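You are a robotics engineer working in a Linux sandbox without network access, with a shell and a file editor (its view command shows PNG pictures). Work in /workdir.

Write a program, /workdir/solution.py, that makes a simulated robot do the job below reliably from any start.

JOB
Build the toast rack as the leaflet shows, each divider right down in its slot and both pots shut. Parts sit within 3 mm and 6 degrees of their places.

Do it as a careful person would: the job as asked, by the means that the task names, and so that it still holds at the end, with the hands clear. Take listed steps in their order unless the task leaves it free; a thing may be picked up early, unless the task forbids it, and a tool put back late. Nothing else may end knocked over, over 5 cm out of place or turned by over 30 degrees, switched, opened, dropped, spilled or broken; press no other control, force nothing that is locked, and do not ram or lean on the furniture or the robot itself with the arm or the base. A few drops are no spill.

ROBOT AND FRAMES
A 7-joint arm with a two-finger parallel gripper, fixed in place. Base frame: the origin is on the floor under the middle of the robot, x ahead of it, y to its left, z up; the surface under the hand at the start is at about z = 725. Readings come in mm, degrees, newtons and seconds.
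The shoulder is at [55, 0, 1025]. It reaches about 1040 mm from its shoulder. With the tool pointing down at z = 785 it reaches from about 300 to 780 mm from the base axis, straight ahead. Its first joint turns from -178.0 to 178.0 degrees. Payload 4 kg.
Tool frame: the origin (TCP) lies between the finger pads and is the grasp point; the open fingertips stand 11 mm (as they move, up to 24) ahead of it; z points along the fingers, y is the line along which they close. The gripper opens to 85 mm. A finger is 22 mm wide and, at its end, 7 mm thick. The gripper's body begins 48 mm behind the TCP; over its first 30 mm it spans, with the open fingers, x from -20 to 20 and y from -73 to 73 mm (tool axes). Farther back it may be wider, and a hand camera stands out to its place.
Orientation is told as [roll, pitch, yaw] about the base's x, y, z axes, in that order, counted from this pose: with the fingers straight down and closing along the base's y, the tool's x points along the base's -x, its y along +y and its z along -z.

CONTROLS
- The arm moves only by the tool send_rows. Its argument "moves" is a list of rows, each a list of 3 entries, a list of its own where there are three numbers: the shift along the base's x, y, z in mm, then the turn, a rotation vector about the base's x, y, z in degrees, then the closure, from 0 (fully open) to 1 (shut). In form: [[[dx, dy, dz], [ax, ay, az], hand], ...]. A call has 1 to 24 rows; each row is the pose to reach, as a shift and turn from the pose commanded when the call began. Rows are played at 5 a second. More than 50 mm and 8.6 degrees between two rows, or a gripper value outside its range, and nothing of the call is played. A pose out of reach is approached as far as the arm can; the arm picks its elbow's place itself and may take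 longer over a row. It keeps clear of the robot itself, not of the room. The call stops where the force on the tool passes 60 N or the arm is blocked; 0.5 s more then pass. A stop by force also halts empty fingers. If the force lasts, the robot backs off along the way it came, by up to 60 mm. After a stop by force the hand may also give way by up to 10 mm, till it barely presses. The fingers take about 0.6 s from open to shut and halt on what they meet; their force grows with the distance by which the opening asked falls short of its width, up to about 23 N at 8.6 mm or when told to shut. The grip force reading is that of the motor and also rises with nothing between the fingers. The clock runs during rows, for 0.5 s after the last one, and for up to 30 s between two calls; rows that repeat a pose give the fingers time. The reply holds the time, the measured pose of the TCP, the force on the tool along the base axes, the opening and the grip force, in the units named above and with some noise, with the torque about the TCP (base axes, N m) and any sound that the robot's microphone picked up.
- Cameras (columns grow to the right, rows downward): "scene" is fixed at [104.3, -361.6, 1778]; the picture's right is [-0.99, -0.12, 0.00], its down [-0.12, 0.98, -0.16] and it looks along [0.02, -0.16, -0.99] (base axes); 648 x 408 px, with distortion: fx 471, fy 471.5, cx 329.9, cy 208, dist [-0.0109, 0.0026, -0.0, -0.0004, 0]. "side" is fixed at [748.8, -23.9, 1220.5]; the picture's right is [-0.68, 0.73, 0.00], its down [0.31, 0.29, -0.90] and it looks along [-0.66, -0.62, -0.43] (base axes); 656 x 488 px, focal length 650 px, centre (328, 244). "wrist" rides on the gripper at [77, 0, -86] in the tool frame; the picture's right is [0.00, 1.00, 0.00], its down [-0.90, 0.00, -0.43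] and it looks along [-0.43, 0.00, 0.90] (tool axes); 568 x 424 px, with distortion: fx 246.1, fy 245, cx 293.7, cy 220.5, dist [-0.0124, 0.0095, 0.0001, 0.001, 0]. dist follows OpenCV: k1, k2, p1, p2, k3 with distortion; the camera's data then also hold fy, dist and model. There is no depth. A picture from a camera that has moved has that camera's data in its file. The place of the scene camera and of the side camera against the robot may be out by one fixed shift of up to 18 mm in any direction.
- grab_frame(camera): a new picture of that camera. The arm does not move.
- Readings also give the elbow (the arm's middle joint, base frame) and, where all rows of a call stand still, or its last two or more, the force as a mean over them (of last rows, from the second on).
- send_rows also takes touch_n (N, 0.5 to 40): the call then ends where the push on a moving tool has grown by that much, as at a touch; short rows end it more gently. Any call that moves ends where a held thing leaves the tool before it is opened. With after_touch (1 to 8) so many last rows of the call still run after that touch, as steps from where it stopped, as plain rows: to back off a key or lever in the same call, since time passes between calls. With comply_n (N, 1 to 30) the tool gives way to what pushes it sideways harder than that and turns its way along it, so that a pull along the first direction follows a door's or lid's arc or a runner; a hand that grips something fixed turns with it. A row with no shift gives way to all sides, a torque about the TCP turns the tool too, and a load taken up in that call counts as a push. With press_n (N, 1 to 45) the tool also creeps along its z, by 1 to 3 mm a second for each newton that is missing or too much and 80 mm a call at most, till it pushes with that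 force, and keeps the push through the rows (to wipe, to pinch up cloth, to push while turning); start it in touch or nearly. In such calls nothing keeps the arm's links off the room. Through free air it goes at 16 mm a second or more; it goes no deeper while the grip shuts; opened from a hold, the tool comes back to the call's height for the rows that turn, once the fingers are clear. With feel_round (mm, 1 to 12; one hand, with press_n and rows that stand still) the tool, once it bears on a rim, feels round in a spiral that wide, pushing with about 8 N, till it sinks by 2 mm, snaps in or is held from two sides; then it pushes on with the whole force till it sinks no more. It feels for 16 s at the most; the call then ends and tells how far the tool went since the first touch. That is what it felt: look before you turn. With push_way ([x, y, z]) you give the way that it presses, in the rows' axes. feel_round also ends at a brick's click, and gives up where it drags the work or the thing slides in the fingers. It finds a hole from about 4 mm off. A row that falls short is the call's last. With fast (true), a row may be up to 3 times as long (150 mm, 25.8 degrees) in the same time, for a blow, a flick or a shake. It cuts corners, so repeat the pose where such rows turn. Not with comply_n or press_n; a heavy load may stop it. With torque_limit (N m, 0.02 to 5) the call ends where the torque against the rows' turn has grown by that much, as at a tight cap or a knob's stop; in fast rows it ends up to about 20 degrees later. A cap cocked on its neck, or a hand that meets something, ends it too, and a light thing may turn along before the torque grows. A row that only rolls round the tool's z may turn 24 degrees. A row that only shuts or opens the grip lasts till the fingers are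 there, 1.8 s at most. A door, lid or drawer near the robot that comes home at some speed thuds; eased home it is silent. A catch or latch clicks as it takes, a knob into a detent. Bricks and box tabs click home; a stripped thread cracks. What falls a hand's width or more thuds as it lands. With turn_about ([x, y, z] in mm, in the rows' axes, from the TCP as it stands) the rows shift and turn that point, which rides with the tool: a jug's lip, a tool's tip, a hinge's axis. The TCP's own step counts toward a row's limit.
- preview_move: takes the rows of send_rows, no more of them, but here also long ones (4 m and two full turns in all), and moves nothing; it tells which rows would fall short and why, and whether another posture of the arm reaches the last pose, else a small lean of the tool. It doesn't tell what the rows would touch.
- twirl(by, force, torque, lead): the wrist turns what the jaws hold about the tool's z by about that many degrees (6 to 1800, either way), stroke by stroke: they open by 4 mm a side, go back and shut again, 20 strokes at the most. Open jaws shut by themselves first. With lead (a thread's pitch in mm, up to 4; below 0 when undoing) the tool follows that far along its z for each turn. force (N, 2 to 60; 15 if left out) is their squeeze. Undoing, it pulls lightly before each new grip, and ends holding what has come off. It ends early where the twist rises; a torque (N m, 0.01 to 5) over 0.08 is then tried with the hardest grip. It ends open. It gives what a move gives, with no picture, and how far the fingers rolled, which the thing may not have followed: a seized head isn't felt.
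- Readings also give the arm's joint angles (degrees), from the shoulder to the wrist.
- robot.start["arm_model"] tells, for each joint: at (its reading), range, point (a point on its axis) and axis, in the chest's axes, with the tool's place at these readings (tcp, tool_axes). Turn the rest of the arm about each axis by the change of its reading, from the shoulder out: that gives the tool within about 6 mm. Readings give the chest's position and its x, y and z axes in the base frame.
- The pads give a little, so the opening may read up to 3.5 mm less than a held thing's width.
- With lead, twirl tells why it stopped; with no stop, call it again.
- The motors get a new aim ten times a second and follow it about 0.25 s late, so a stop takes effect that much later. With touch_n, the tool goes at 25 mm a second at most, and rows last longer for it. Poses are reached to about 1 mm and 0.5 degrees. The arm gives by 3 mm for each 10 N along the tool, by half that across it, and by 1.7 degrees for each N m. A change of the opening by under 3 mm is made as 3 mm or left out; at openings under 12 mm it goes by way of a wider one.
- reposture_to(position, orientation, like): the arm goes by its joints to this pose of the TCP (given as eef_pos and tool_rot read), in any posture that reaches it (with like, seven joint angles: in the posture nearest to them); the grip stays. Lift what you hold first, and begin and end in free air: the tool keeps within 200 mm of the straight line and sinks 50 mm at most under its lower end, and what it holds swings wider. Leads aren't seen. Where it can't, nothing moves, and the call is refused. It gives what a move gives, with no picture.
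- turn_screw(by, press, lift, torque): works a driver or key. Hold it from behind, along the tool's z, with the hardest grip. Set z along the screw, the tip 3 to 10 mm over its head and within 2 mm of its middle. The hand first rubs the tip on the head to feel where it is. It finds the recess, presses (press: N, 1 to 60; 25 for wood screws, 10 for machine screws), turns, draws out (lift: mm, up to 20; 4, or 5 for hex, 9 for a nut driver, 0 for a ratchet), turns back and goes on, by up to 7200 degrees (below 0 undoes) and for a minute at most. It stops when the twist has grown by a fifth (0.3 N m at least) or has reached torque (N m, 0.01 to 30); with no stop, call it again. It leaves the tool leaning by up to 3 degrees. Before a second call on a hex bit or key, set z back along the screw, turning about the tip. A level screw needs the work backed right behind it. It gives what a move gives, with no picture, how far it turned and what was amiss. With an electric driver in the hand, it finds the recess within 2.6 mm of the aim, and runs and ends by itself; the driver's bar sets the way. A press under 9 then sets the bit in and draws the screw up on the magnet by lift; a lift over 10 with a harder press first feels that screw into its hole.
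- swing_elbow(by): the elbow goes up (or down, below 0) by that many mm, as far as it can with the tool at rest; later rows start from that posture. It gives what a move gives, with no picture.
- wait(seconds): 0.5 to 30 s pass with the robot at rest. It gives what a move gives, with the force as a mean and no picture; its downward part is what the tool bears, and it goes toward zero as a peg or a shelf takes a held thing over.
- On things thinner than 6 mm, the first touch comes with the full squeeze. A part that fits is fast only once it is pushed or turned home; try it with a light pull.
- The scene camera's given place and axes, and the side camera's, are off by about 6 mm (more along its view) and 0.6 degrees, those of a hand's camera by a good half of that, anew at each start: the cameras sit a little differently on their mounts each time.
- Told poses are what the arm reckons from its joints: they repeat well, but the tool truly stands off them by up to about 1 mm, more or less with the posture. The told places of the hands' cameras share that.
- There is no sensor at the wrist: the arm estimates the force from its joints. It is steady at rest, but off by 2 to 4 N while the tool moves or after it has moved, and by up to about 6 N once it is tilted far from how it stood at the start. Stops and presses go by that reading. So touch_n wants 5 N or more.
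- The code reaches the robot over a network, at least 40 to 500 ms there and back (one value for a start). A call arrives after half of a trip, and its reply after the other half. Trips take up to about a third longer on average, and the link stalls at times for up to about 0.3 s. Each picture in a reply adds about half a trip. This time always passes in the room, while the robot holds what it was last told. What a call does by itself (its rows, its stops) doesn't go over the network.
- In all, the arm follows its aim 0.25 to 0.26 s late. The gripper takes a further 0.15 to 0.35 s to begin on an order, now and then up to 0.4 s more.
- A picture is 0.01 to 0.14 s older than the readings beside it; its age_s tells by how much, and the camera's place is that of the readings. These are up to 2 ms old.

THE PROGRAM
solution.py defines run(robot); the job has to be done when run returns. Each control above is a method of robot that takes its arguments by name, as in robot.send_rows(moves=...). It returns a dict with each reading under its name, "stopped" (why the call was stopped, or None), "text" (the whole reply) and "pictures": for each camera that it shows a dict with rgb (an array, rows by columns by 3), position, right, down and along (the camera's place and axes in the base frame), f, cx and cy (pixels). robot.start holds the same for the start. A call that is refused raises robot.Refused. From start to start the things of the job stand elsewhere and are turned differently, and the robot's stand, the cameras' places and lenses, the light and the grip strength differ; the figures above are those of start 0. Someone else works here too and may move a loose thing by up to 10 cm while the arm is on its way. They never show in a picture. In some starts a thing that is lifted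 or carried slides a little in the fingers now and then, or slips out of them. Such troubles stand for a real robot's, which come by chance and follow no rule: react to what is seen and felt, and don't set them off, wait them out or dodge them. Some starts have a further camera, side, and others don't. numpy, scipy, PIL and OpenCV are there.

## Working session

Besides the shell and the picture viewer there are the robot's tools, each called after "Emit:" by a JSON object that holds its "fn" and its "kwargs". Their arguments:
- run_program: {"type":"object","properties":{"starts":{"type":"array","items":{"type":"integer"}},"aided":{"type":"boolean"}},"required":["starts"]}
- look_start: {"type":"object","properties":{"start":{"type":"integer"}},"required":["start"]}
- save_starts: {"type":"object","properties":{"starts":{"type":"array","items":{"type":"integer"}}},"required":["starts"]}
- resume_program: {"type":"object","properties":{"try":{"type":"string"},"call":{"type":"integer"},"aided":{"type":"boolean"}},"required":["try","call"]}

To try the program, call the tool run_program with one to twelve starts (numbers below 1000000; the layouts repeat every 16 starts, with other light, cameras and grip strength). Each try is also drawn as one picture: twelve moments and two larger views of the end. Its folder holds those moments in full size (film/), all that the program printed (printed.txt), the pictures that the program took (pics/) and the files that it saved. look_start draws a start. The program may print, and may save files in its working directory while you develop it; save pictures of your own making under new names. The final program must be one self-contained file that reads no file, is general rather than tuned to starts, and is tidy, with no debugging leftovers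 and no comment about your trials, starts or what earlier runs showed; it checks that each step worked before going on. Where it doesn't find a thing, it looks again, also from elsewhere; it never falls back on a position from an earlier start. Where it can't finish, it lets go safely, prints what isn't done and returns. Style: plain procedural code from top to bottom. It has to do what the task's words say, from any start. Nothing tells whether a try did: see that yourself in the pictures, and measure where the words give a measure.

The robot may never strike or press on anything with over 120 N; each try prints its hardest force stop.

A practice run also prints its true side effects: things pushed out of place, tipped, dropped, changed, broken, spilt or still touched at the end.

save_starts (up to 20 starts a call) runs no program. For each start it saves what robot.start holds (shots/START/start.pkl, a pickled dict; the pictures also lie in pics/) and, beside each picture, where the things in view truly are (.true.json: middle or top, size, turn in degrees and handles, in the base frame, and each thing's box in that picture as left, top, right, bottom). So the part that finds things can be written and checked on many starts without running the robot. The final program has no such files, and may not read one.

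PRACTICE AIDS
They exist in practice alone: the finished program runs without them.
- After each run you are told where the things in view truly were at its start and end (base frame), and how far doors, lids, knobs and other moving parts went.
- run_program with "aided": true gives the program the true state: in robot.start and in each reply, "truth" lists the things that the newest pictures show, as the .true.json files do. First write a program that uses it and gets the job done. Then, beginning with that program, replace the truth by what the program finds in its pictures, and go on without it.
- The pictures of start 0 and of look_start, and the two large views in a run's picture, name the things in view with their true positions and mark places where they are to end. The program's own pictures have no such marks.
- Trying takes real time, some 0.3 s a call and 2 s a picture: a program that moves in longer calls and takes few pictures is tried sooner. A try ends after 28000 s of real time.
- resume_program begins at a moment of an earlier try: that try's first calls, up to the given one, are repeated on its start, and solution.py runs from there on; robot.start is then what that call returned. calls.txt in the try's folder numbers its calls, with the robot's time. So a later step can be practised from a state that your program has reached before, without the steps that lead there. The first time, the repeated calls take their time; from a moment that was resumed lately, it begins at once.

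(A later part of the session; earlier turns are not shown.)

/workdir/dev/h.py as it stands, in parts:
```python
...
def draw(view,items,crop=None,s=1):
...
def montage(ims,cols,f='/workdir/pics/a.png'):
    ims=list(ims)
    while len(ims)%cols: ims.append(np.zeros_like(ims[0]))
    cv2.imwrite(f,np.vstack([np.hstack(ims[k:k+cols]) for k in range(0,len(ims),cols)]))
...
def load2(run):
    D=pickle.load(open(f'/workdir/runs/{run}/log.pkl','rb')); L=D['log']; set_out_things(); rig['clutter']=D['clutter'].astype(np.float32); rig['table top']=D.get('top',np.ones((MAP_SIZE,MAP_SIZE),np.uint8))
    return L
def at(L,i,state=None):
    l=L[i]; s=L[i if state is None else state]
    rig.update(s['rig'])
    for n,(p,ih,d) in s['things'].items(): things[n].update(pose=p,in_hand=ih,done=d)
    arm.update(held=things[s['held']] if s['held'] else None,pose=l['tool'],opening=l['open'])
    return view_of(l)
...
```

Emit:
{"fn": "run_program", "kwargs": {"starts": [58,48,49,50,51,52,53,54], "aided": true}}

```text
start 58: the program ran to its end; ended at 1042 s after 493 calls; force stops 0; side effects: none; picture: runs/021_start58/film.png
truly, at the start (base frame, mm): toast rack base middle [106.0, -553.0, 735.0], turned -128.0 degrees; brass ring handle middle [-152.0, -522.0, 800.0], turned -178.0 degrees; tall walnut divider middle [410.0, -603.0, 780.0], turned -178.0 degrees; tall walnut divider middle [314.0, -607.0, 780.0], turned -178.0 degrees; medium cherry divider middle [458.0, -601.0, 772.0], turned -178.0 degrees; medium cherry divider middle [-200.0, -523.0, 772.0], turned -178.0 degrees; low maple divider middle [362.0, -605.0, 765.0], turned -178.0 degrees; low maple divider middle [-104.0, -520.0, 765.0], turned -178.0 degrees; yellow butter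 pot middle [-111.0, -310.0, 751.0], turned -143.0 degrees; yellow pot lid middle [322.0, -531.0, 745.0], turned 14.0 degrees; red jam pot middle [324.0, -424.0, 751.0], turned -122.0 degrees; red pot lid middle [-242.0, -602.0, 745.0], turned 142.0 degrees; pink prep board middle [383.0, -534.0, 736.0], turned -178.0 degrees
truly, at the end (base frame, mm): toast rack base middle [106.0, -553.0, 735.0], turned -128.0 degrees; brass ring handle middle [134.0, -576.0, 797.0], turned -128.0 degrees; tall walnut divider middle [150.0, -556.0, 777.0], turned 52.0 degrees; tall walnut divider middle [119.0, -595.0, 777.0], turned 52.0 degrees; medium cherry divider middle [165.0, -536.0, 769.0], turned 52.0 degrees; medium cherry divider middle [104.0, -615.0, 769.0], turned -128.0 degrees; low maple divider middle [180.0, -516.0, 762.0], turned -128.0 degrees; low maple divider middle [88.0, -635.0, 762.0], turned -128.0 degrees; yellow butter pot middle [100.0, -492.0, 754.0], turned -34.0 degrees; yellow pot lid middle [99.0, -492.0, 778.0], turned -1.0 degrees; red jam pot middle [45.0, -563.0, 754.0], turned -123.0 degrees; red pot lid middle [45.0, -563.0, 778.0], turned 150.0 degrees; purple prep board middle [-154.0, -452.0, 736.0], turned -178.0 degrees; pink prep board middle [383.0, -534.0, 736.0], turned -178.0 degrees; toast rack leaflet middle [100.0, -835.0, 858.0], turned -178.0 degrees
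The toast rack is built.

start 48: the program ran to its end; ended at 1864 s after 869 calls; force stops 0; side effects: none; picture: runs/021_start48/film.png
truly, at the start (base frame, mm): toast rack base middle [55.0, -612.0, 735.0], turned 80.0 degrees; brass ring handle middle [-219.0, -606.0, 800.0], turned -180.0 degrees; tall walnut divider middle [352.0, -655.0, 780.0], turned -176.0 degrees; tall walnut divider middle [256.0, -661.0, 780.0], turned -176.0 degrees; medium cherry divider middle [400.0, -652.0, 772.0], turned -176.0 degrees; medium cherry divider middle [-267.0, -607.0, 772.0], turned -180.0 degrees; low maple divider middle [304.0, -658.0, 765.0], turned -176.0 degrees; low maple divider middle [-171.0, -606.0, 765.0], turned -180.0 degrees; yellow butter pot middle [-180.0, -510.0, 751.0], turned -49.0 degrees; yellow pot lid middle [387.0, -435.0, 745.0], turned -26.0 degrees; red jam pot middle [263.0, -471.0, 751.0], turned 157.0 degrees; red pot lid middle [-114.0, -672.0, 745.0], turned 165.0 degrees; purple prep board middle [-219.0, -536.0, 736.0], turned -180.0 degrees
truly, at the end (base frame, mm): toast rack base middle [55.0, -612.0, 735.0], turned 80.0 degrees; brass ring handle middle [19.0, -606.0, 797.0], turned -100.0 degrees; tall walnut divider middle [23.0, -581.0, 777.0], turned -100.0 degrees; tall walnut divider middle [15.0, -631.0, 777.0], turned 80.0 degrees; medium cherry divider middle [27.0, -557.0, 769.0], turned 80.0 degrees; medium cherry divider middle [11.0, -655.0, 769.0], turned -100.0 degrees; low maple divider middle [31.0, -532.0, 762.0], turned 80.0 degrees; low maple divider middle [6.0, -680.0, 762.0], turned -100.0 degrees; yellow butter pot middle [89.0, -664.0, 754.0], turned 55.0 degrees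; yellow pot lid middle [88.0, -665.0, 778.0], turned -54.0 degrees; red jam pot middle [104.0, -575.0, 754.0], turned -160.0 degrees; red pot lid middle [104.0, -575.0, 778.0], turned 178.0 degrees; purple prep board middle [-220.0, -536.0, 736.0], turned -180.0 degrees; pink prep board middle [323.0, -587.0, 736.0], turned -176.0 degrees
The toast rack is built.

start 49: the program ran to its end; ended at 981 s after 482 calls; force stops 0; side effects: none; picture: runs/021_start49/film.png
truly, at the start (base frame, mm): toast rack base middle [88.0, -566.0, 735.0], turned -168.0 degrees; brass ring handle middle [-217.0, -636.0, 800.0], turned 169.0 degrees; tall walnut divider middle [359.0, -567.0, 780.0], turned 179.0 degrees; tall walnut divider middle [263.0, -566.0, 780.0], turned 179.0 degrees; medium cherry divider middle [407.0, -568.0, 772.0], turned 179.0 degrees; medium cherry divider middle [-264.0, -627.0, 772.0], turned 169.0 degrees; low maple divider middle [311.0, -567.0, 765.0], turned 179.0 degrees; low maple divider middle [-170.0, -646.0, 765.0], turned 169.0 degrees; yellow butter pot middle [-91.0, -642.0, 748.0], turned -153.0 degrees; yellow pot lid middle [251.0, -483.0, 745.0], turned -178.0 degrees; red jam pot middle [291.0, -421.0, 751.0], turned 179.0 degrees; red pot lid middle [-245.0, -450.0, 745.0], turned 147.0 degrees; pink prep board middle [335.0, -497.0, 736.0], turned 179.0 degrees
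truly, at the end (base frame, mm): toast rack base middle [88.0, -566.0, 735.0], turned -168.0 degrees; brass ring handle middle [95.0, -602.0, 797.0], turned -168.0 degrees; tall walnut divider middle [120.0, -597.0, 777.0], turned -168.0 degrees; tall walnut divider middle [70.0, -607.0, 777.0], turned 12.0 degrees; medium cherry divider middle [144.0, -591.0, 769.0], turned -168.0 degrees; medium cherry divider middle [46.0, -612.0, 769.0], turned 12.0 degrees; low maple divider middle [168.0, -586.0, 762.0], turned -168.0 degrees; low maple divider middle [22.0, -617.0, 762.0], turned -168.0 degrees; yellow butter pot middle [123.0, -515.0, 754.0], turned -155.0 degrees; yellow pot lid middle [123.0, -516.0, 778.0], turned 170.0 degrees; red jam pot middle [35.0, -534.0, 754.0], turned 147.0 degrees; red pot lid middle [35.0, -533.0, 778.0], turned 173.0 degrees; pink prep board middle [335.0, -497.0, 736.0], turned 179.0 degrees; purple prep board middle [-203.0, -568.0, 736.0], turned 169.0 degrees
The toast rack is built.

start 50: the program ran to its end; ended at 1273 s after 582 calls; force stops 0; side effects: none; picture: runs/021_start50/film.png
truly, at the start (base frame, mm): toast rack base middle [373.0, -417.0, 735.0], turned 146.0 degrees; brass ring handle middle [296.0, -668.0, 800.0], turned -133.0 degrees; tall walnut divider middle [683.0, -277.0, 780.0], turned -122.0 degrees; tall walnut divider middle [632.0, -358.0, 780.0], turned -122.0 degrees; medium cherry divider middle [709.0, -236.0, 772.0], turned -122.0 degrees; medium cherry divider middle [263.0, -703.0, 772.0], turned -133.0 degrees; low maple divider middle [658.0, -317.0, 765.0], turned -122.0 degrees; low maple divider middle [328.0, -632.0, 765.0], turned -133.0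 degrees; yellow butter pot middle [224.0, -489.0, 751.0], turned -43.0 degrees; yellow pot lid middle [745.0, -347.0, 743.0], turned -58.0 degrees; red jam pot middle [484.0, -257.0, 751.0], turned 120.0 degrees; red pot lid middle [105.0, -629.0, 745.0], turned 48.0 degrees; purple prep board middle [244.0, -620.0, 736.0], turned -133.0 degrees
truly, at the end (base frame, mm): toast rack base middle [373.0, -417.0, 735.0], turned 146.0 degrees; brass ring handle middle [352.0, -447.0, 797.0], turned -34.0 degrees; tall walnut divider middle [331.0, -433.0, 777.0], turned 146.0 degrees; tall walnut divider middle [373.0, -461.0, 777.0], turned 146.0 degrees; medium cherry divider middle [394.0, -475.0, 769.0], turned -34.0 degrees; medium cherry divider middle [310.0, -419.0, 769.0], turned -34.0 degrees; low maple divider middle [415.0, -489.0, 762.0], turned 146.0 degrees; low maple divider middle [290.0, -405.0, 762.0], turned -34.0 degrees; yellow butter pot middle [433.0, -407.0, 754.0], turned -82.0 degrees; yellow pot lid middle [434.0, -408.0, 778.0], turned -89.0 degrees; red jam pot middle [358.0, -357.0, 754.0], turned 22.0 degrees; red pot lid middle [358.0, -356.0, 778.0], turned 92.0 degrees; pink prep board middle [611.0, -260.0, 736.0], turned -122.0 degrees; purple prep board middle [244.0, -620.0, 736.0], turned -133.0 degrees
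The toast rack is built.

start 51: the program ran to its end; ended at 1890 s after 889 calls; force stops 0; side effects: none; picture: runs/021_start51/film.png
truly, at the start (base frame, mm): toast rack base middle [20.0, -574.0, 735.0], turned 88.0 degrees; brass ring handle middle [-240.0, -611.0, 800.0], turned -179.0 degrees; tall walnut divider middle [313.0, -578.0, 780.0], turned -172.0 degrees; tall walnut divider middle [218.0, -592.0, 780.0], turned -172.0 degrees; medium cherry divider middle [361.0, -572.0, 772.0], turned -172.0 degrees; medium cherry divider middle [-288.0, -612.0, 772.0], turned -179.0 degrees; low maple divider middle [266.0, -585.0, 765.0], turned -172.0 degrees; low maple divider middle [-192.0, -610.0, 765.0], turned -179.0 degrees; yellow butter pot middle [-170.0, -537.0, 751.0], turned -71.0 degrees; yellow pot lid middle [202.0, -363.0, 743.0], turned -79.0 degrees; red jam pot middle [214.0, -488.0, 751.0], turned 18.0 degrees; red pot lid middle [-365.0, -426.0, 742.0], turned 110.0 degrees; pink prep board middle [280.0, -512.0, 736.0], turned -172.0 degrees
truly, at the end (base frame, mm): toast rack base middle [20.0, -573.0, 735.0], turned 88.0 degrees; brass ring handle middle [-17.0, -572.0, 797.0], turned -92.0 degrees; tall walnut divider middle [-16.0, -547.0, 777.0], turned 88.0 degrees; tall walnut divider middle [-18.0, -597.0, 777.0], turned 88.0 degrees; medium cherry divider middle [-15.0, -522.0, 769.0], turned 88.0 degrees; medium cherry divider middle [-19.0, -622.0, 769.0], turned 88.0 degrees; low maple divider middle [-14.0, -497.0, 762.0], turned 88.0 degrees; low maple divider middle [-20.0, -647.0, 762.0], turned -92.0 degrees; yellow butter pot middle [61.0, -620.0, 754.0], turned 3.0 degrees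; yellow pot lid middle [61.0, -619.0, 778.0], turned -121.0 degrees; red jam pot middle [63.0, -530.0, 754.0], turned 78.0 degrees; red pot lid middle [63.0, -531.0, 778.0], turned 169.0 degrees; pink prep board middle [280.0, -512.0, 736.0], turned -172.0 degrees; purple prep board middle [-242.0, -541.0, 736.0], turned -179.0 degrees
The toast rack is built.

start 52: the program ran to its end; ended at 807 s after 414 calls; force stops 0; side effects: none; picture: runs/021_start52/film.png
truly, at the start (base frame, mm): toast rack base middle [30.0, -628.0, 735.0], turned -177.0 degrees; brass ring handle middle [-261.0, -583.0, 800.0], turned -173.0 degrees; tall walnut divider middle [300.0, -604.0, 780.0], turned 167.0 degrees; tall walnut divider middle [207.0, -582.0, 780.0], turned 167.0 degrees; medium cherry divider middle [347.0, -615.0, 772.0], turned 167.0 degrees; medium cherry divider middle [-309.0, -588.0, 772.0], turned -173.0 degrees; low maple divider middle [253.0, -593.0, 765.0], turned 167.0 degrees; low maple divider middle [-213.0, -577.0, 765.0], turned -173.0 degrees; yellow butter pot middle [-278.0, -371.0, 751.0], turned 97.0 degrees; yellow pot lid middle [438.0, -427.0, 743.0], turned -46.0 degrees; red jam pot middle [250.0, -475.0, 751.0], turned -178.0 degrees; red pot lid middle [-176.0, -405.0, 745.0], turned -92.0 degrees; pink prep board middle [293.0, -531.0, 736.0], turned 167.0 degrees
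truly, at the end (base frame, mm): toast rack base middle [30.0, -628.0, 735.0], turned -177.0 degrees; brass ring handle middle [31.0, -664.0, 797.0], turned -178.0 degrees; tall walnut divider middle [56.0, -663.0, 777.0], turned -178.0 degrees; tall walnut divider middle [6.0, -666.0, 777.0], turned 2.0 degrees; medium cherry divider middle [81.0, -662.0, 769.0], turned 3.0 degrees; medium cherry divider middle [-19.0, -667.0, 769.0], turned -178.0 degrees; low maple divider middle [106.0, -661.0, 762.0], turned -177.0 degrees; low maple divider middle [-44.0, -668.0, 762.0], turned -178.0 degrees; yellow butter pot middle [72.0, -583.0, 754.0], turned 140.0 degrees; yellow pot lid middle [72.0, -583.0, 778.0], turned -177.0 degrees; red jam pot middle [-17.0, -588.0, 754.0], turned 152.0 degrees; red pot lid middle [-18.0, -589.0, 778.0], turned 45.0 degrees; pink prep board middle [293.0, -530.0, 736.0], turned 167.0 degrees; purple prep board middle [-269.0, -513.0, 736.0], turned -173.0 degrees
The toast rack is built.

start 53: the program ran to its end; ended at 1440 s after 604 calls; force stops 0; side effects: none; picture: runs/021_start53/film.png
truly, at the start (base frame, mm): toast rack base middle [157.0, -507.0, 735.0], turned 163.0 degrees; brass ring handle middle [-124.0, -621.0, 800.0], turned 178.0 degrees; tall walnut divider middle [467.0, -605.0, 780.0], turned 179.0 degrees; tall walnut divider middle [371.0, -605.0, 780.0], turned 179.0 degrees; medium cherry divider middle [515.0, -606.0, 772.0], turned 179.0 degrees; medium cherry divider middle [-172.0, -620.0, 772.0], turned 178.0 degrees; low maple divider middle [419.0, -605.0, 765.0], turned 179.0 degrees; low maple divider middle [-76.0, -623.0, 765.0], turned 178.0 degrees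; yellow butter pot middle [-100.0, -530.0, 751.0], turned -13.0 degrees; yellow pot lid middle [333.0, -678.0, 745.0], turned 129.0 degrees; red jam pot middle [381.0, -482.0, 751.0], turned 101.0 degrees; red pot lid middle [-225.0, -524.0, 745.0], turned -141.0 degrees; purple prep board middle [-122.0, -551.0, 736.0], turned 178.0 degrees
truly, at the end (base frame, mm): toast rack base middle [157.0, -507.0, 735.0], turned 163.0 degrees; brass ring handle middle [147.0, -542.0, 797.0], turned -17.0 degrees; tall walnut divider middle [171.0, -549.0, 777.0], turned -17.0 degrees; tall walnut divider middle [123.0, -534.0, 777.0], turned -17.0 degrees; medium cherry divider middle [195.0, -556.0, 769.0], turned -17.0 degrees; medium cherry divider middle [99.0, -527.0, 769.0], turned 163.0 degrees; low maple divider middle [219.0, -563.0, 762.0], turned -17.0 degrees; low maple divider middle [75.0, -521.0, 762.0], turned 163.0 degrees; yellow butter pot middle [213.0, -480.0, 754.0], turned -2.0 degrees; yellow pot lid middle [212.0, -480.0, 778.0], turned -146.0 degrees; red jam pot middle [126.0, -453.0, 754.0], turned 58.0 degrees; red pot lid middle [126.0, -453.0, 778.0], turned -94.0 degrees; purple prep board middle [-122.0, -551.0, 736.0], turned 178.0 degrees; pink prep board middle [443.0, -535.0, 736.0], turned 180.0 degrees
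The toast rack is built.

start 54: the program ran to its end; ended at 2487 s after 1018 calls; force stops 0; side effects: none; picture: runs/021_start54/film.png
truly, at the start (base frame, mm): toast rack base middle [91.0, -476.0, 735.0], turned -13.0 degrees; brass ring handle middle [-188.0, -655.0, 800.0], turned -179.0 degrees; tall walnut divider middle [400.0, -615.0, 780.0], turned -171.0 degrees; tall walnut divider middle [305.0, -630.0, 780.0], turned -171.0 degrees; medium cherry divider middle [447.0, -607.0, 772.0], turned -171.0 degrees; medium cherry divider middle [-236.0, -655.0, 772.0], turned -179.0 degrees; low maple divider middle [352.0, -622.0, 765.0], turned -171.0 degrees; low maple divider middle [-140.0, -654.0, 765.0], turned -179.0 degrees; yellow butter pot middle [-122.0, -533.0, 751.0], turned 127.0 degrees; yellow pot lid middle [345.0, -394.0, 744.0], turned -77.0 degrees; red jam pot middle [314.0, -523.0, 751.0], turned 60.0 degrees; red pot lid middle [-106.0, -442.0, 745.0], turned -28.0 degrees
truly, at the end (base frame, mm): toast rack base middle [91.0, -476.0, 735.0], turned -13.0 degrees; brass ring handle middle [99.0, -441.0, 797.0], turned -13.0 degrees; tall walnut divider middle [124.0, -446.0, 777.0], turned -13.0 degrees; tall walnut divider middle [75.0, -435.0, 777.0], turned -13.0 degrees; medium cherry divider middle [148.0, -452.0, 769.0], turned -13.0 degrees; medium cherry divider middle [50.0, -429.0, 769.0], turned -13.0 degrees; low maple divider middle [173.0, -458.0, 762.0], turned -13.0 degrees; low maple divider middle [26.0, -423.0, 762.0], turned 167.0 degrees; yellow butter pot middle [37.0, -508.0, 754.0], turned 136.0 degrees; yellow pot lid middle [37.0, -507.0, 778.0], turned 66.0 degrees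; red jam pot middle [125.0, -528.0, 754.0], turned 129.0 degrees; red pot lid middle [124.0, -528.0, 778.0], turned -2.0 degrees; purple prep board middle [-188.0, -585.0, 736.0], turned -179.0 degrees; pink prep board middle [365.0, -549.0, 736.0], turned -171.0 degrees
The toast rack is built.
```

```bash
cd /workdir/dev; python sm.py 021 | cut -c1-900
```

```text
021_start48  |8:H L0.1 |12:LTD CHAOS ABANDON0.0 ;14 i.4 i.37 i.33 i.3 i.33 i.22 |50:RTD CHAOS ABANDON0.0 ;52 i.8 L-0.8 |65:LMD L7.9 s>F0.4 HALT(short) |70:RMD CHAOS ABANDON0.0 ;72 i.84 SPARE L0.8 ;84 HALT(short) HALT(short) UNW i.7 L0.3 |94:LLD s SPARE L1.2 ;99 i.85 L-1.4 |107:RLD L-0.5 |111:YP i.74 ;115 i.07 i.78 L0.5 |125:RP i.83 L0.1 |132:YL i.77 L1.0 |139:RL i.69 L1.8 |149:LTD i.0 i.28 i.26 i.26 i.72 SPARE L0.3 ;186 i.78 L9.5 s>F0.4 HALT(short) real 1863 cpu 357
021_start49  |8:H L-0.0 |12:LTD L0.2 |18:RTD L0.0 |22:LMD L0.0 |26:RMD CHAOS ABANDON0.0 ;28 i.75 L-0.1 |41:LLD L8.8 s>F34.0 SPARE s L0.5 |52:RLD s L0.7 |57:YP i.11 i.82 L0.8 |67:RP i.85 L-0.2 |74:YL i.69 CHAOS ABANDON0.0 ;79 i.57 |88:RL i.69 L1.8 real 1084 cpu 203
021_start50  |8:H L-0.4 |12:LTD CHAOS ABANDON0.0 ;14 i.68 L-0.0 |27:RTD CHAOS ABANDON0.0 ;29 i.8 SPARE L1.0 ;40 i.72 s L-1.1 |47:LMD L0.0 |51:RMD CHAOS ABANDON0.0 ;53 i.69 SPARE L1.3 ;64 i.85 L-0.0 |71:LLD s L0.7 |76:RLD L-0.8 |80:YP i.78 L-0.2 |89:RP i.78 L0.1 |96:YL i.8 L1.3 |105:RL i.69 L1.7 real 1321 cpu 260
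021_start51  |8:H L-0.1 |12:LTD L-0.5 |16:RTD L-0.9 |20:LMD L-0.0 |24:RMD L-0.9 |28:LLD CHAOS ABANDON0.0 ;30 i.22 i.26 i.34 i.4 i.34 i.39 i.2 i.32 i.15 i.19 i.17 |81:RLD CHAOS ABANDON0.0 ;83 i.81 L8.4 s>F-0.1 |100:YP i.78 CHAOS ABANDON0.0 ;105 i.74 L0.5 |118:RP i.84 L0.7 |127:YL i.84 L1.4 |134:RL i.77 L1.5 |144:LLD i.35 i.35 i.37 i.28 i.2 i.34 i.32 i.25 i.28 i.43 i.35 i.23 i.16 ;202 i.4 i.85 L0.4 real 1781 cpu 340
021_start52  |8:H L0.4 |12:LTD L-0.2 |16:RTD L-0.0 |20:LMD L0.1 |24:RMD L-3.0 |28:LLD L0.1 |32:RLD s L0.8 |36:YP i.8 L0.0 |44:RP i.81 L-0.1 |51:YL i.76 L1.6 |58:RL i.69 CHAOS ABANDON0.0 ;63 i.74 L1.0 real 897 cpu 157
021_start53  |8:H L0.2 |12:LTD L0.1 |16:RTD L-0.2 |20:LMD L0.2 |24:RMD CHAOS ABANDON0.0 ;26 i.85 PUSH ;35 i.37 i.81 SPARE L0.0 ;43 i.87 L8.4>F0.5 |53:LLD L0.1 |57:RLD CHAOS ABANDON0.0 ;59 i.67 SPARE HALT(drop) L-8.6 ;70 i.7 L8.5>F0.4 |78:YP i.8 L0.5 |85:RP i.83 L-0.1 |92:YL i.78 L2.3 |100:RL i.74 CHAOS ABANDON0.0 ;105 i.75 L2.1 real 1467 cpu 299
021_start54  |8:H L0.2 |12:LTD CHAOS ABANDON0.0 ;14 i.8 L-0.2 |27:RTD s L0.0 |31:LMD L0.2 |35:RMD L8.6 s>F1.8 |40:LLD CHAOS ABANDON0.0 ;42 i.51 SPARE s L0.3 ;53 i.77 L-1.1 |60:RLD L0.3 |64:YP i.79 L0.9 |72:RP i.85 L5.9>F-0.1 ;80 i.86 |83:YL i.83 CHAOS ABANDON0.0 ;88 i.23 i.27 i.75 PUSH ;103 i.74 PUSH ;106 i.75 PUSH ;109 i.76 PUSH ;112 i.73 PUSH ;115 i.76 PUSH ;118 i.72 PUSH ;121 i.72 PUSH ;124 i.75 PUSH ;127 i.72 PUSH ;130 i.76 PUSH HALT(short) HALT(short) |133:RL i.68 |139:RP i.32 i.29 i.4 i.24 i.31 i.33 i.26 |178:YL i.72 SPARE s s SPARE L-10.2 ;185 i.18 i.69 L1.4 |200:RP i.67 L0.6 |213:RL i.69 L1.6 real 2637 cpu 808
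021_start58  |8:H CHAOS s s L16.1 s s L0.2 |18:LTD L0.2 |22:RTD L-0.2 |26:LMD s L8.5 s>F0.0 |32:RMD L-0.1 |36:LLD L-0.1 |40:RLD L-4.8 |45:YP i.86 CHAOS ABANDON0.0 ;50 i.88 L0.5 |63:RP i.85 L-0.2 |70:YL i.75 L1.6 |77:RL i.69 CHAOS ABANDON0.0 ;82 i.72 L1.3 real 1159 cpu 221
```

View /workdir/runs/021_start54/film.png

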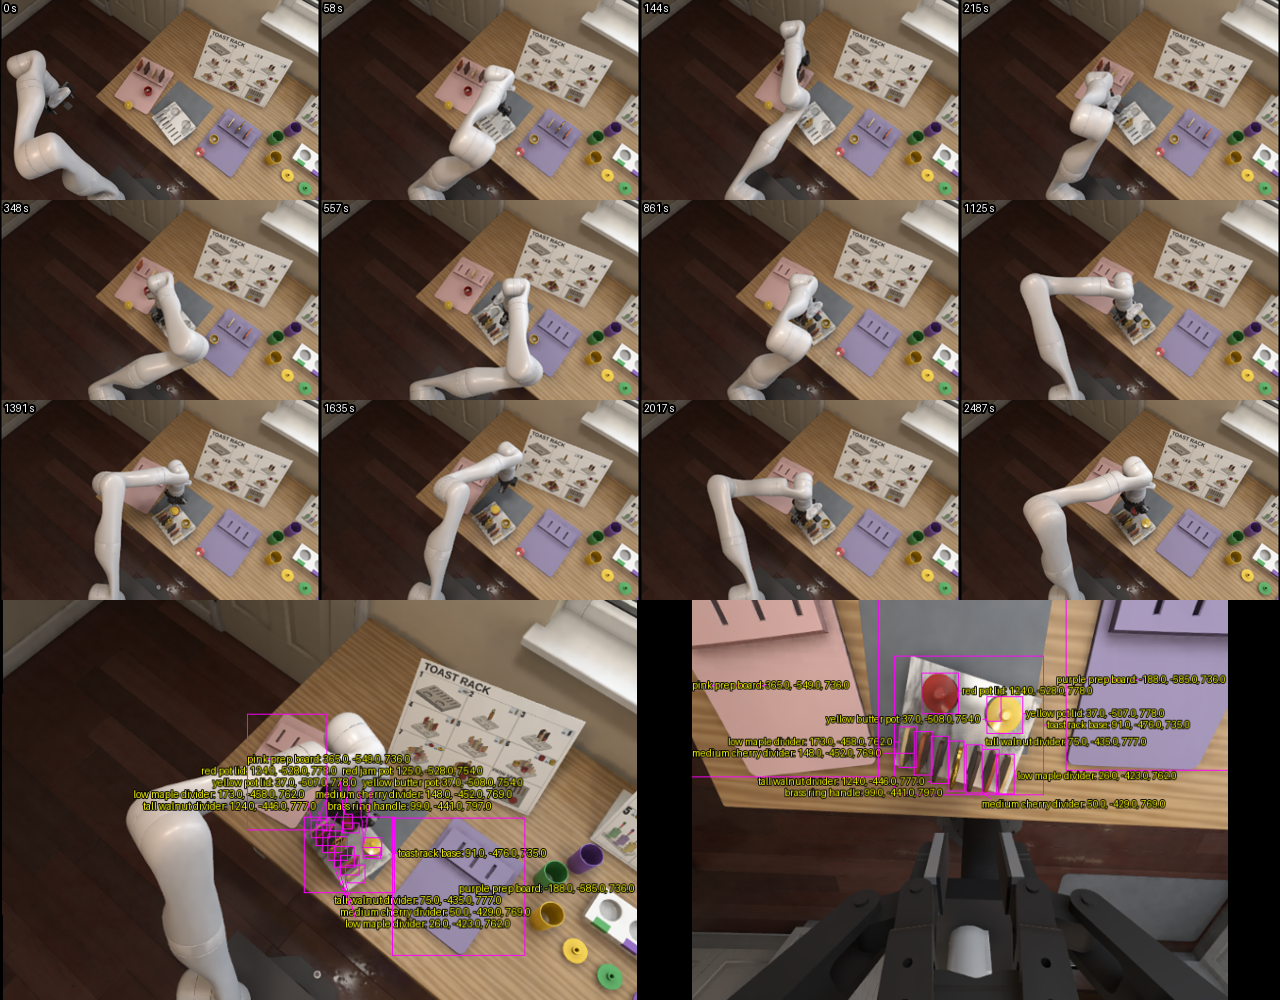

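```bash
cd /workdir/runs; grep -n "" 021_start48/dbg.txt | awk -F'[][]' '($2>=12 && $2<=50) || ($2>=149 && $2<=180)' | grep -E "search|inspect|chaos|--|moved" | cut -c1-190 | head -70
```

```text
37:[12] -- left tall divider True
44:[13]    chaos left tall divider 16 19 [  30.3 -632.3  948. ]
46:[14] -- left tall divider False
50:[20]    search left tall divider [ -80.  -641.5  777.4] [ -65.8 -635.   773. ] [-0.4  0.   0.9] 0.3915893102809761
51:[20]    search left tall divider [ 368.  -641.5  763.4] [ 351.6 -641.6  792.2] [-0.   0.8 -0.6] 0.4753954534350445
52:[23]    inspect left tall divider [ 356.1 -638.6  791.6] [ 0.   1.  -0.2] 0.4 <[ 4.1 16.4 11.6] t101:0>
53:[26]    inspect left tall divider [ -63.9 -637.4  767.2] [-0.4  0.   0.9] 0.37 <[ 2.1 14.6 20.2] t25:92>
54:[29]    inspect left tall divider [  14.3 -630.8  776.9] [0. 0. 1.] 0.33 <[80.3 21.2 29.9] t1:92>
58:[35]    search left tall divider [ -45.  -648.5  749.4] [ -61.6 -662.4  758.3] [0.1 0.5 0.8] 0.30554597119116
59:[38]    inspect left tall divider [ -62.6 -662.5  766.4] [-0.   0.6  0.8] 0.3 <[  3.4 -10.5  19.4] t37:92>
60:[41]    inspect left tall divider [  14.3 -630.8  777.1] [0. 0. 1.] 0.33 <[80.3 21.2 30.1] t1:92>
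64:[47]    search left tall divider [ -45.  -648.5  749.4] [ -59.1 -639.   737.9] [-0.8  0.6  0.1] 0.0
65:[50]    inspect left tall divider [-219.8 -606.5  778.8] [ 0. -0.  1.] 0.22 <[-153.8   45.5   31.8] t0:92>
66:[50] -- right tall divider True
287:[149] -- left tall divider False
291:[155]    search left tall divider [ -45.  -641.5  756.4] [ -45.1 -629.2  757.6] [-0.7  0.3 -0.7] 0.3478998037023168
292:[158]    inspect left tall divider [ -41.  -630.6  738.4] [-0.6  0.3 -0.8] 0.0 <[21.  16.4 -1.6] t139:103>
293:[161]    inspect left tall divider [  14.5 -630.2  777.1] [0. 0. 1.] 0.28 <[ -8.5 -49.2   0.1] t0:0>
297:[167]    search left tall divider [ -45.  -641.5  756.4] [ -54.7 -624.3  763. ] [-0.7  0.5 -0.4] 0.4623602532600657
298:[170]    inspect left tall divider [ -52.3 -628.   759.7] [ 0.7 -0.6  0.3] 0.26 <[ 9.7 19.  19.7] t70:103>
299:[173]    inspect left tall divider [  14.6 -630.7  777.2] [0. 0. 1.] 0.26 <[ -8.4 -49.7   0.2] t0:0>
303:[179]    search left tall divider [ -73.  -627.5  742.4] [ -62.4 -647.   739.3] [-0.8  0.6 -0.2] 0.7322954714109927
```

```bash
cd /workdir/runs; grep -n "" 021_start51/dbg.txt | awk -F'[][]' '($2>=28 && $2<=81) || ($2>=195 && $2<=220)' | grep -E "search|inspect|chaos|--|moved" | cut -c1-190 | head -60; cat ../dev/t15.py; cat ../dev/v.py
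```

```text
93:[28] -- left low divider True
100:[29]    chaos left low divider 8 16 [-106.4 -628.2  836.1]
102:[30] -- left low divider False
106:[36]    search left low divider [ 144.7 -356.3  777.6] [ 155.6 -351.4  747.3] [ 0.5 -0.3  0.8] 0.32062406852952086
107:[36]    search left low divider [ 130.7 -426.3  763.6] [ 159.7 -347.4  728.5] [ 0.1  1.  -0. ] 0.2614367270271201
108:[36]    search left low divider [-121.3 -566.3  735.6] [ -75.2 -543.6  866.8] [-0.3 -0.3 -0.9] 0.0
109:[36]    search left low divider [-184.3 -370.3  756.6] [-185.2 -372.1  759.3] [-1.   0.1 -0.1] 0.3530269151151325
110:[39]    inspect left low divider [-182.6 -367.2  753. ] [ 1.  -0.1  0.1] 0.22 <[-85.6 263.8  -0. ] t85:0>
111:[42]    inspect left low divider [ 161.3 -349.5  744.3] [ 1.   0.1 -0.3] 0.26 <[-104.7  235.5  -20.7] t106:0>
112:[45]    inspect left low divider [ -19.1 -648.6  762. ] [0. 0. 1.] 0.34 <[ 77.9 -17.6   9. ] t0:0>
116:[51]    search left low divider [-107.3 -622.3  770.6] [ -35.8 -538.1  864.2] [0.6 0.2 0.8] 0.5522552330831902
117:[51]    search left low divider [ 298.7 -356.3  742.6] [ 318.6 -352.4  748.6] [-0.7 -0.1  0.7] 0.0
118:[51]    search left low divider [-121.3 -566.3  735.6] [ -30.1 -555.3  748.4] [ 0. -1. -0.] 0.3050616448533146
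119:[51]    search left low divider [ 151.7 -468.3  784.6] [ 162.3 -477.9  728.5] [-1. -0. -0.] 0.527235996910993
120:[54]    inspect left low divider [ -30.6 -540.3  748.5] [ 0.1 -1.   0. ] 0.4 <[66.4 90.7 -4.5] t90:0>
121:[57]    inspect left low divider [ 163.2 -478.3  728.7] [ 1. -0. -0.] 0.34 <[-102.8  106.7  -36.3] t90:0>
122:[60]    inspect left low divider [ -28.7 -548.9  747.2] [-1.   0.1 -0.2] 0.39 <[68.3 82.1 -5.8] t104:0>
123:[63]    inspect left low divider [-192.6 -610.4  764.4] [-0. -0.  1.] 0.2 <[-95.6  20.6  11.4] t0:0>
127:[69]    search left low divider [-128.3 -384.3  763.6] [-129.1 -378.6  751.7] [ 1. -0. -0.] 0.3938847868846762
128:[69]    search left low divider [-114.3 -622.3  763.6] [-106.1 -633.8  767.6] [ 0.7 -0.7 -0. ] 0.4093743942585448
129:[69]    search left low divider [-121.3 -580.3  735.6] [-121.9 -610.4  740.1] [ 0.  -0.9  0.4] 0.0
130:[69]    search left low divider [ 284.7 -342.3  763.6] [ 279.7 -332.3  740. ] [-1.  -0.1  0.1] 0.48729635981523467
131:[72]    inspect left low divider [-101.5 -636.6  750.8] [-0.7  0.7 -0.1] 0.32 <[-4.5 -5.6 -2.2] t94:0>
132:[75]    inspect left low divider [ 278.5 -333.1  728.5] [ 0.1 -1.  -0. ] 0.15 <[ 12.5 251.9 -36.5] t90:0>
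133:[78]    inspect left low divider [-128.9 -378.1  748.2] [ 0.1  0.5 -0.9] 0.19 <[-31.9 252.9  -4.8] t149:0>
134:[81]    inspect left low divider [-193.4 -610.5  764. ] [ 0. -0.  1.] 0.17 <[-96.4  20.5  11. ] t0:0>
135:[81] -- right low divider True
292:[195]    inspect left low divider [ 163.9 -454.3  726.4] [1.  0.  0.1] 0.35 <[177.9  42.7 -35.6] t86:0>
293:[198]    inspect left low divider [-156.7 -372.   742.2] [ 1.  -0.1 -0. ] 0.23 <[-142.7  125.   -19.8] t91:0>
294:[201]    inspect left low divider [-193.5 -610.6  763.9] [-0. -0.  1.] 0.16 <[-96.5  20.4  10.9] t0:0>
298:[202] -- left low divider False
299:[205]    inspect left low divider [-102.2 -637.1  755.3] [-0.7  0.7 -0.1] 0.4 <[-5.2 -6.1  2.3] t97:0>
300:[205]    search left low divider [-121.3 -601.3  735.6] [ -97.6 -631.   754.1] [0. 0. 1.] 0.8192812024604924
301:[205]    search left low divider [ -93.3 -636.3  777.6] [ -97.6 -631.   754.1] [ 0. -0.  1.] 0.8150881556891694
302:[205]    search left low divider [-247.3 -692.3  735.6] [-269.6 -694.6  728.6] [ 0.9 -0.5 -0. ] 0.08452523831513277
303:[205]    search left low divider [-163.3 -699.3  742.6] [ -89.9 -606.3  778.7] [ 0.8 -0.6  0.1] 0.0
304:[208]    inspect left low divider [ -97.4 -630.8  753.7] [-0. -0.  1.] 0.85 <[-0.4  0.2  0.7] t0:0>
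from h import *
run,i,name=sys.argv[1],int(sys.argv[2]),sys.argv[3]
L=load2(run); V=[at(L,k,9) for k in range(9)]; rig['table top']=map_table(V)[0]
V=[at(L,k,i+1) for k in range(i+1,i+7)]; p=things[name]; p['pose']=None
VERB[0]=1
F=anywhere(p,V)
print([ (t['centre'],t['tilt'],t['yaw']) for l in L[i+1:i+7] for t in l['truth'] if t['name']==TN[name]][:2])
t=np.array([t['centre'] for l in L[i+1:i+7] for t in l['truth'] if t['name']==TN[name]])
print(np.unique(t.round(),axis=0))
montage([draw(v,[(p,q) for q,s in F[:2]]) for v in V],3)
from h import *
# v.py run i,j,k [scale] [size]: overlays with the state after each picture
L=load2(sys.argv[1]); ims=[]; s=float(sys.argv[3]) if len(sys.argv)>3 else 1; r=int(sys.argv[4]) if len(sys.argv)>4 else 0
for i in map(int,sys.argv[2].split(',')):
    v=at(L,i); n=L[min(i+1,len(L)-1)]; held=arm['held']
    if held and n['held']==held['name']: held['in_hand']=n['things'][held['name']][1]
    for k,(p,ih,d) in n['things'].items():
        if not held or k!=held['name']: things[k]['pose']=p
    items=[(t,pose_in(v,t)) for t in things.values() if pose_in(v,t) is not None]
    im=draw(v,items,(apply(v['tool'],np.array([0,0,40.])),r) if r else None,s); cv2.putText(im,str(i),(5,20),0,.7,(0,255,255),2); ims.append(im)
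montage(ims,min(len(ims),max(1,1750//ims[0].shape[1])))
```

```bash
cd /workdir/dev; export OMP_NUM_THREADS=1 OPENBLAS_NUM_THREADS=1; cat h.py; cat > z15.py <<'E'
from h import *
ims=[]
for run,idx,c in (('021_start51',(70,71,72),(-97,-631,754)),('021_start48',(24,25,26),(-65,-650,745))):
    L=load2(run)
    for i in idx:
        v=at(L,i); ims.append(draw(v,[],(np.array(c,float),70),4))
montage(ims,3)
E
python z15.py
```

```text
# offline harness
import glob,pickle,sys,time,builtins,numpy as np,cv2
import os
os.system("rm -f /workdir/pics/a.png")
np.set_printoptions(suppress=True,linewidth=200,precision=2)
VERB=[0]
def log(*a):
    if VERB[0]: builtins.print(*a)
def record(*a,**k): pass
def check(*a): return ""
for f in sorted(glob.glob('/workdir/dev/'+os.environ.get('SRC','src')+'/*.py')): exec(compile(open(f).read(),f,'exec'))
def tool_of(l):
    A=np.eye(4); A[:3,:3]=Rotation.from_euler('xyz',l['rot'],degrees=True).as_matrix(); return shift(*l['pos'])@A@FINGERS_DOWN
def load(run):
    L=[l for l in pickle.load(open(f'/workdir/runs/{run}/log.pkl','rb')) if l.get('cam','wrist')=='wrist']
    pc=L[0]['pic']; C=shift(*pc['position']); C[:3,:3]=Rotation.from_matrix(np.array([pc['right'],pc['down'],pc['along']]).T).as_matrix()
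    rig.clear(); rig.update(mount=inv(tool_of(L[0]))@C,cast=np.array([0.04,0.05]),table=725.0,clutter=np.zeros((MAP_SIZE,MAP_SIZE),np.float32)); rig['table top']=np.ones((MAP_SIZE,MAP_SIZE),np.uint8); arm.update(held=None); set_out_things()
    for l in L: l['view']=make_view(l['pic'],tool_of(l),l.get('open',85))
    return L
TN={'base':'toast rack base','pink board':'pink prep board','purple board':'purple prep board','handle':'brass ring handle','yellow pot':'yellow butter pot','red pot':'red jam pot','yellow lid':'yellow pot lid','red lid':'red pot lid'}
for s_ in ('left','right'):
    TN[s_+' tall divider']='tall walnut divider'; TN[s_+' medium divider']='medium cherry divider'; TN[s_+' low divider']='low maple divider'
def truth_of(th,pose,L):
    c=middle_of(th,pose); ts=[t for l in L for t in l.get('truth') or [] if t['name']==TN[th['name']]]
    return min(ts,key=lambda t:norm(c-t['centre'])) if ts else None
def err(th,pose,L):
    if pose is None: return 'NONE'
    t=truth_of(th,pose,L)
    if t is None: return 'notruth'
    y=np.degrees(np.arctan2(pose[1,0],pose[0,0]))-t['yaw']; m=360 if 'top' in th else 180
    return f"{norm(middle_of(th,pose)-t['centre']):.1f}"+(f"/y{(y+m/2)%m-m/2:.0f}" if not th.get('round') else '')+(f"/t{angle(pose[:3,2],UP):.0f}:{t['tilt']}" if 'top' not in th else '')
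def draw(view,items,crop=None,s=1):
    im=cv2.resize(view['picture']['rgb'][:,:,::-1],None,fx=s,fy=s,interpolation=cv2.INTER_CUBIC).copy()
    for th,pose in items:
        if pose is None: continue
        P,_,px,*_,o=visible_edges(view,th,pose,blockers(view,th,pose))
        for p,k in zip(px,o): cv2.circle(im,tuple(np.round(((p+0.5)*s-0.5)*16).astype(int)),10 if s<3 else 16,(0,255,0) if k else (255,255,0),-1,cv2.LINE_AA,4)
    if crop is not None:
        c,r=crop; u=(project(view,np.array(c,float))+0.5)*s
        im=cv2.getRectSubPix(im,(r,r),(float(u[0]),float(u[1])))
    return im
def montage(ims,cols,f='/workdir/pics/a.png'):
    ims=list(ims)
    while len(ims)%cols: ims.append(np.zeros_like(ims[0]))
    cv2.imwrite(f,np.vstack([np.hstack(ims[k:k+cols]) for k in range(0,len(ims),cols)]))
R9=[f'009_start{s}' for s in (32,33,34,35,36,37,39,40,43,45,46,47)]
def load2(run):
    D=pickle.load(open(f'/workdir/runs/{run}/log.pkl','rb')); L=D['log']; set_out_things(); rig['clutter']=D['clutter'].astype(np.float32); rig['table top']=D.get('top',np.ones((MAP_SIZE,MAP_SIZE),np.uint8))
    return L
def at(L,i,state=None):
    l=L[i]; s=L[i if state is None else state]
    rig.update(s['rig'])
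    for n,(p,ih,d) in s['things'].items(): things[n].update(pose=p,in_hand=ih,done=d)
    arm.update(held=things[s['held']] if s['held'] else None,pose=l['tool'],opening=l['open'])
    return view_of(l)
def view_of(l):
    return make_view(dict(l['pic'],rgb=cv2.imdecode(l['pic']['rgb'],1)),l['tool'],l['open'])
```

View /workdir/pics/a.png

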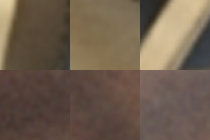

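```bash
cd /workdir/dev; export OMP_NUM_THREADS=1 OPENBLAS_NUM_THREADS=1; sed -i 's/,70),4)/,480),2.2)/' z15.py; python z15.py
```

```text
(no output)
```

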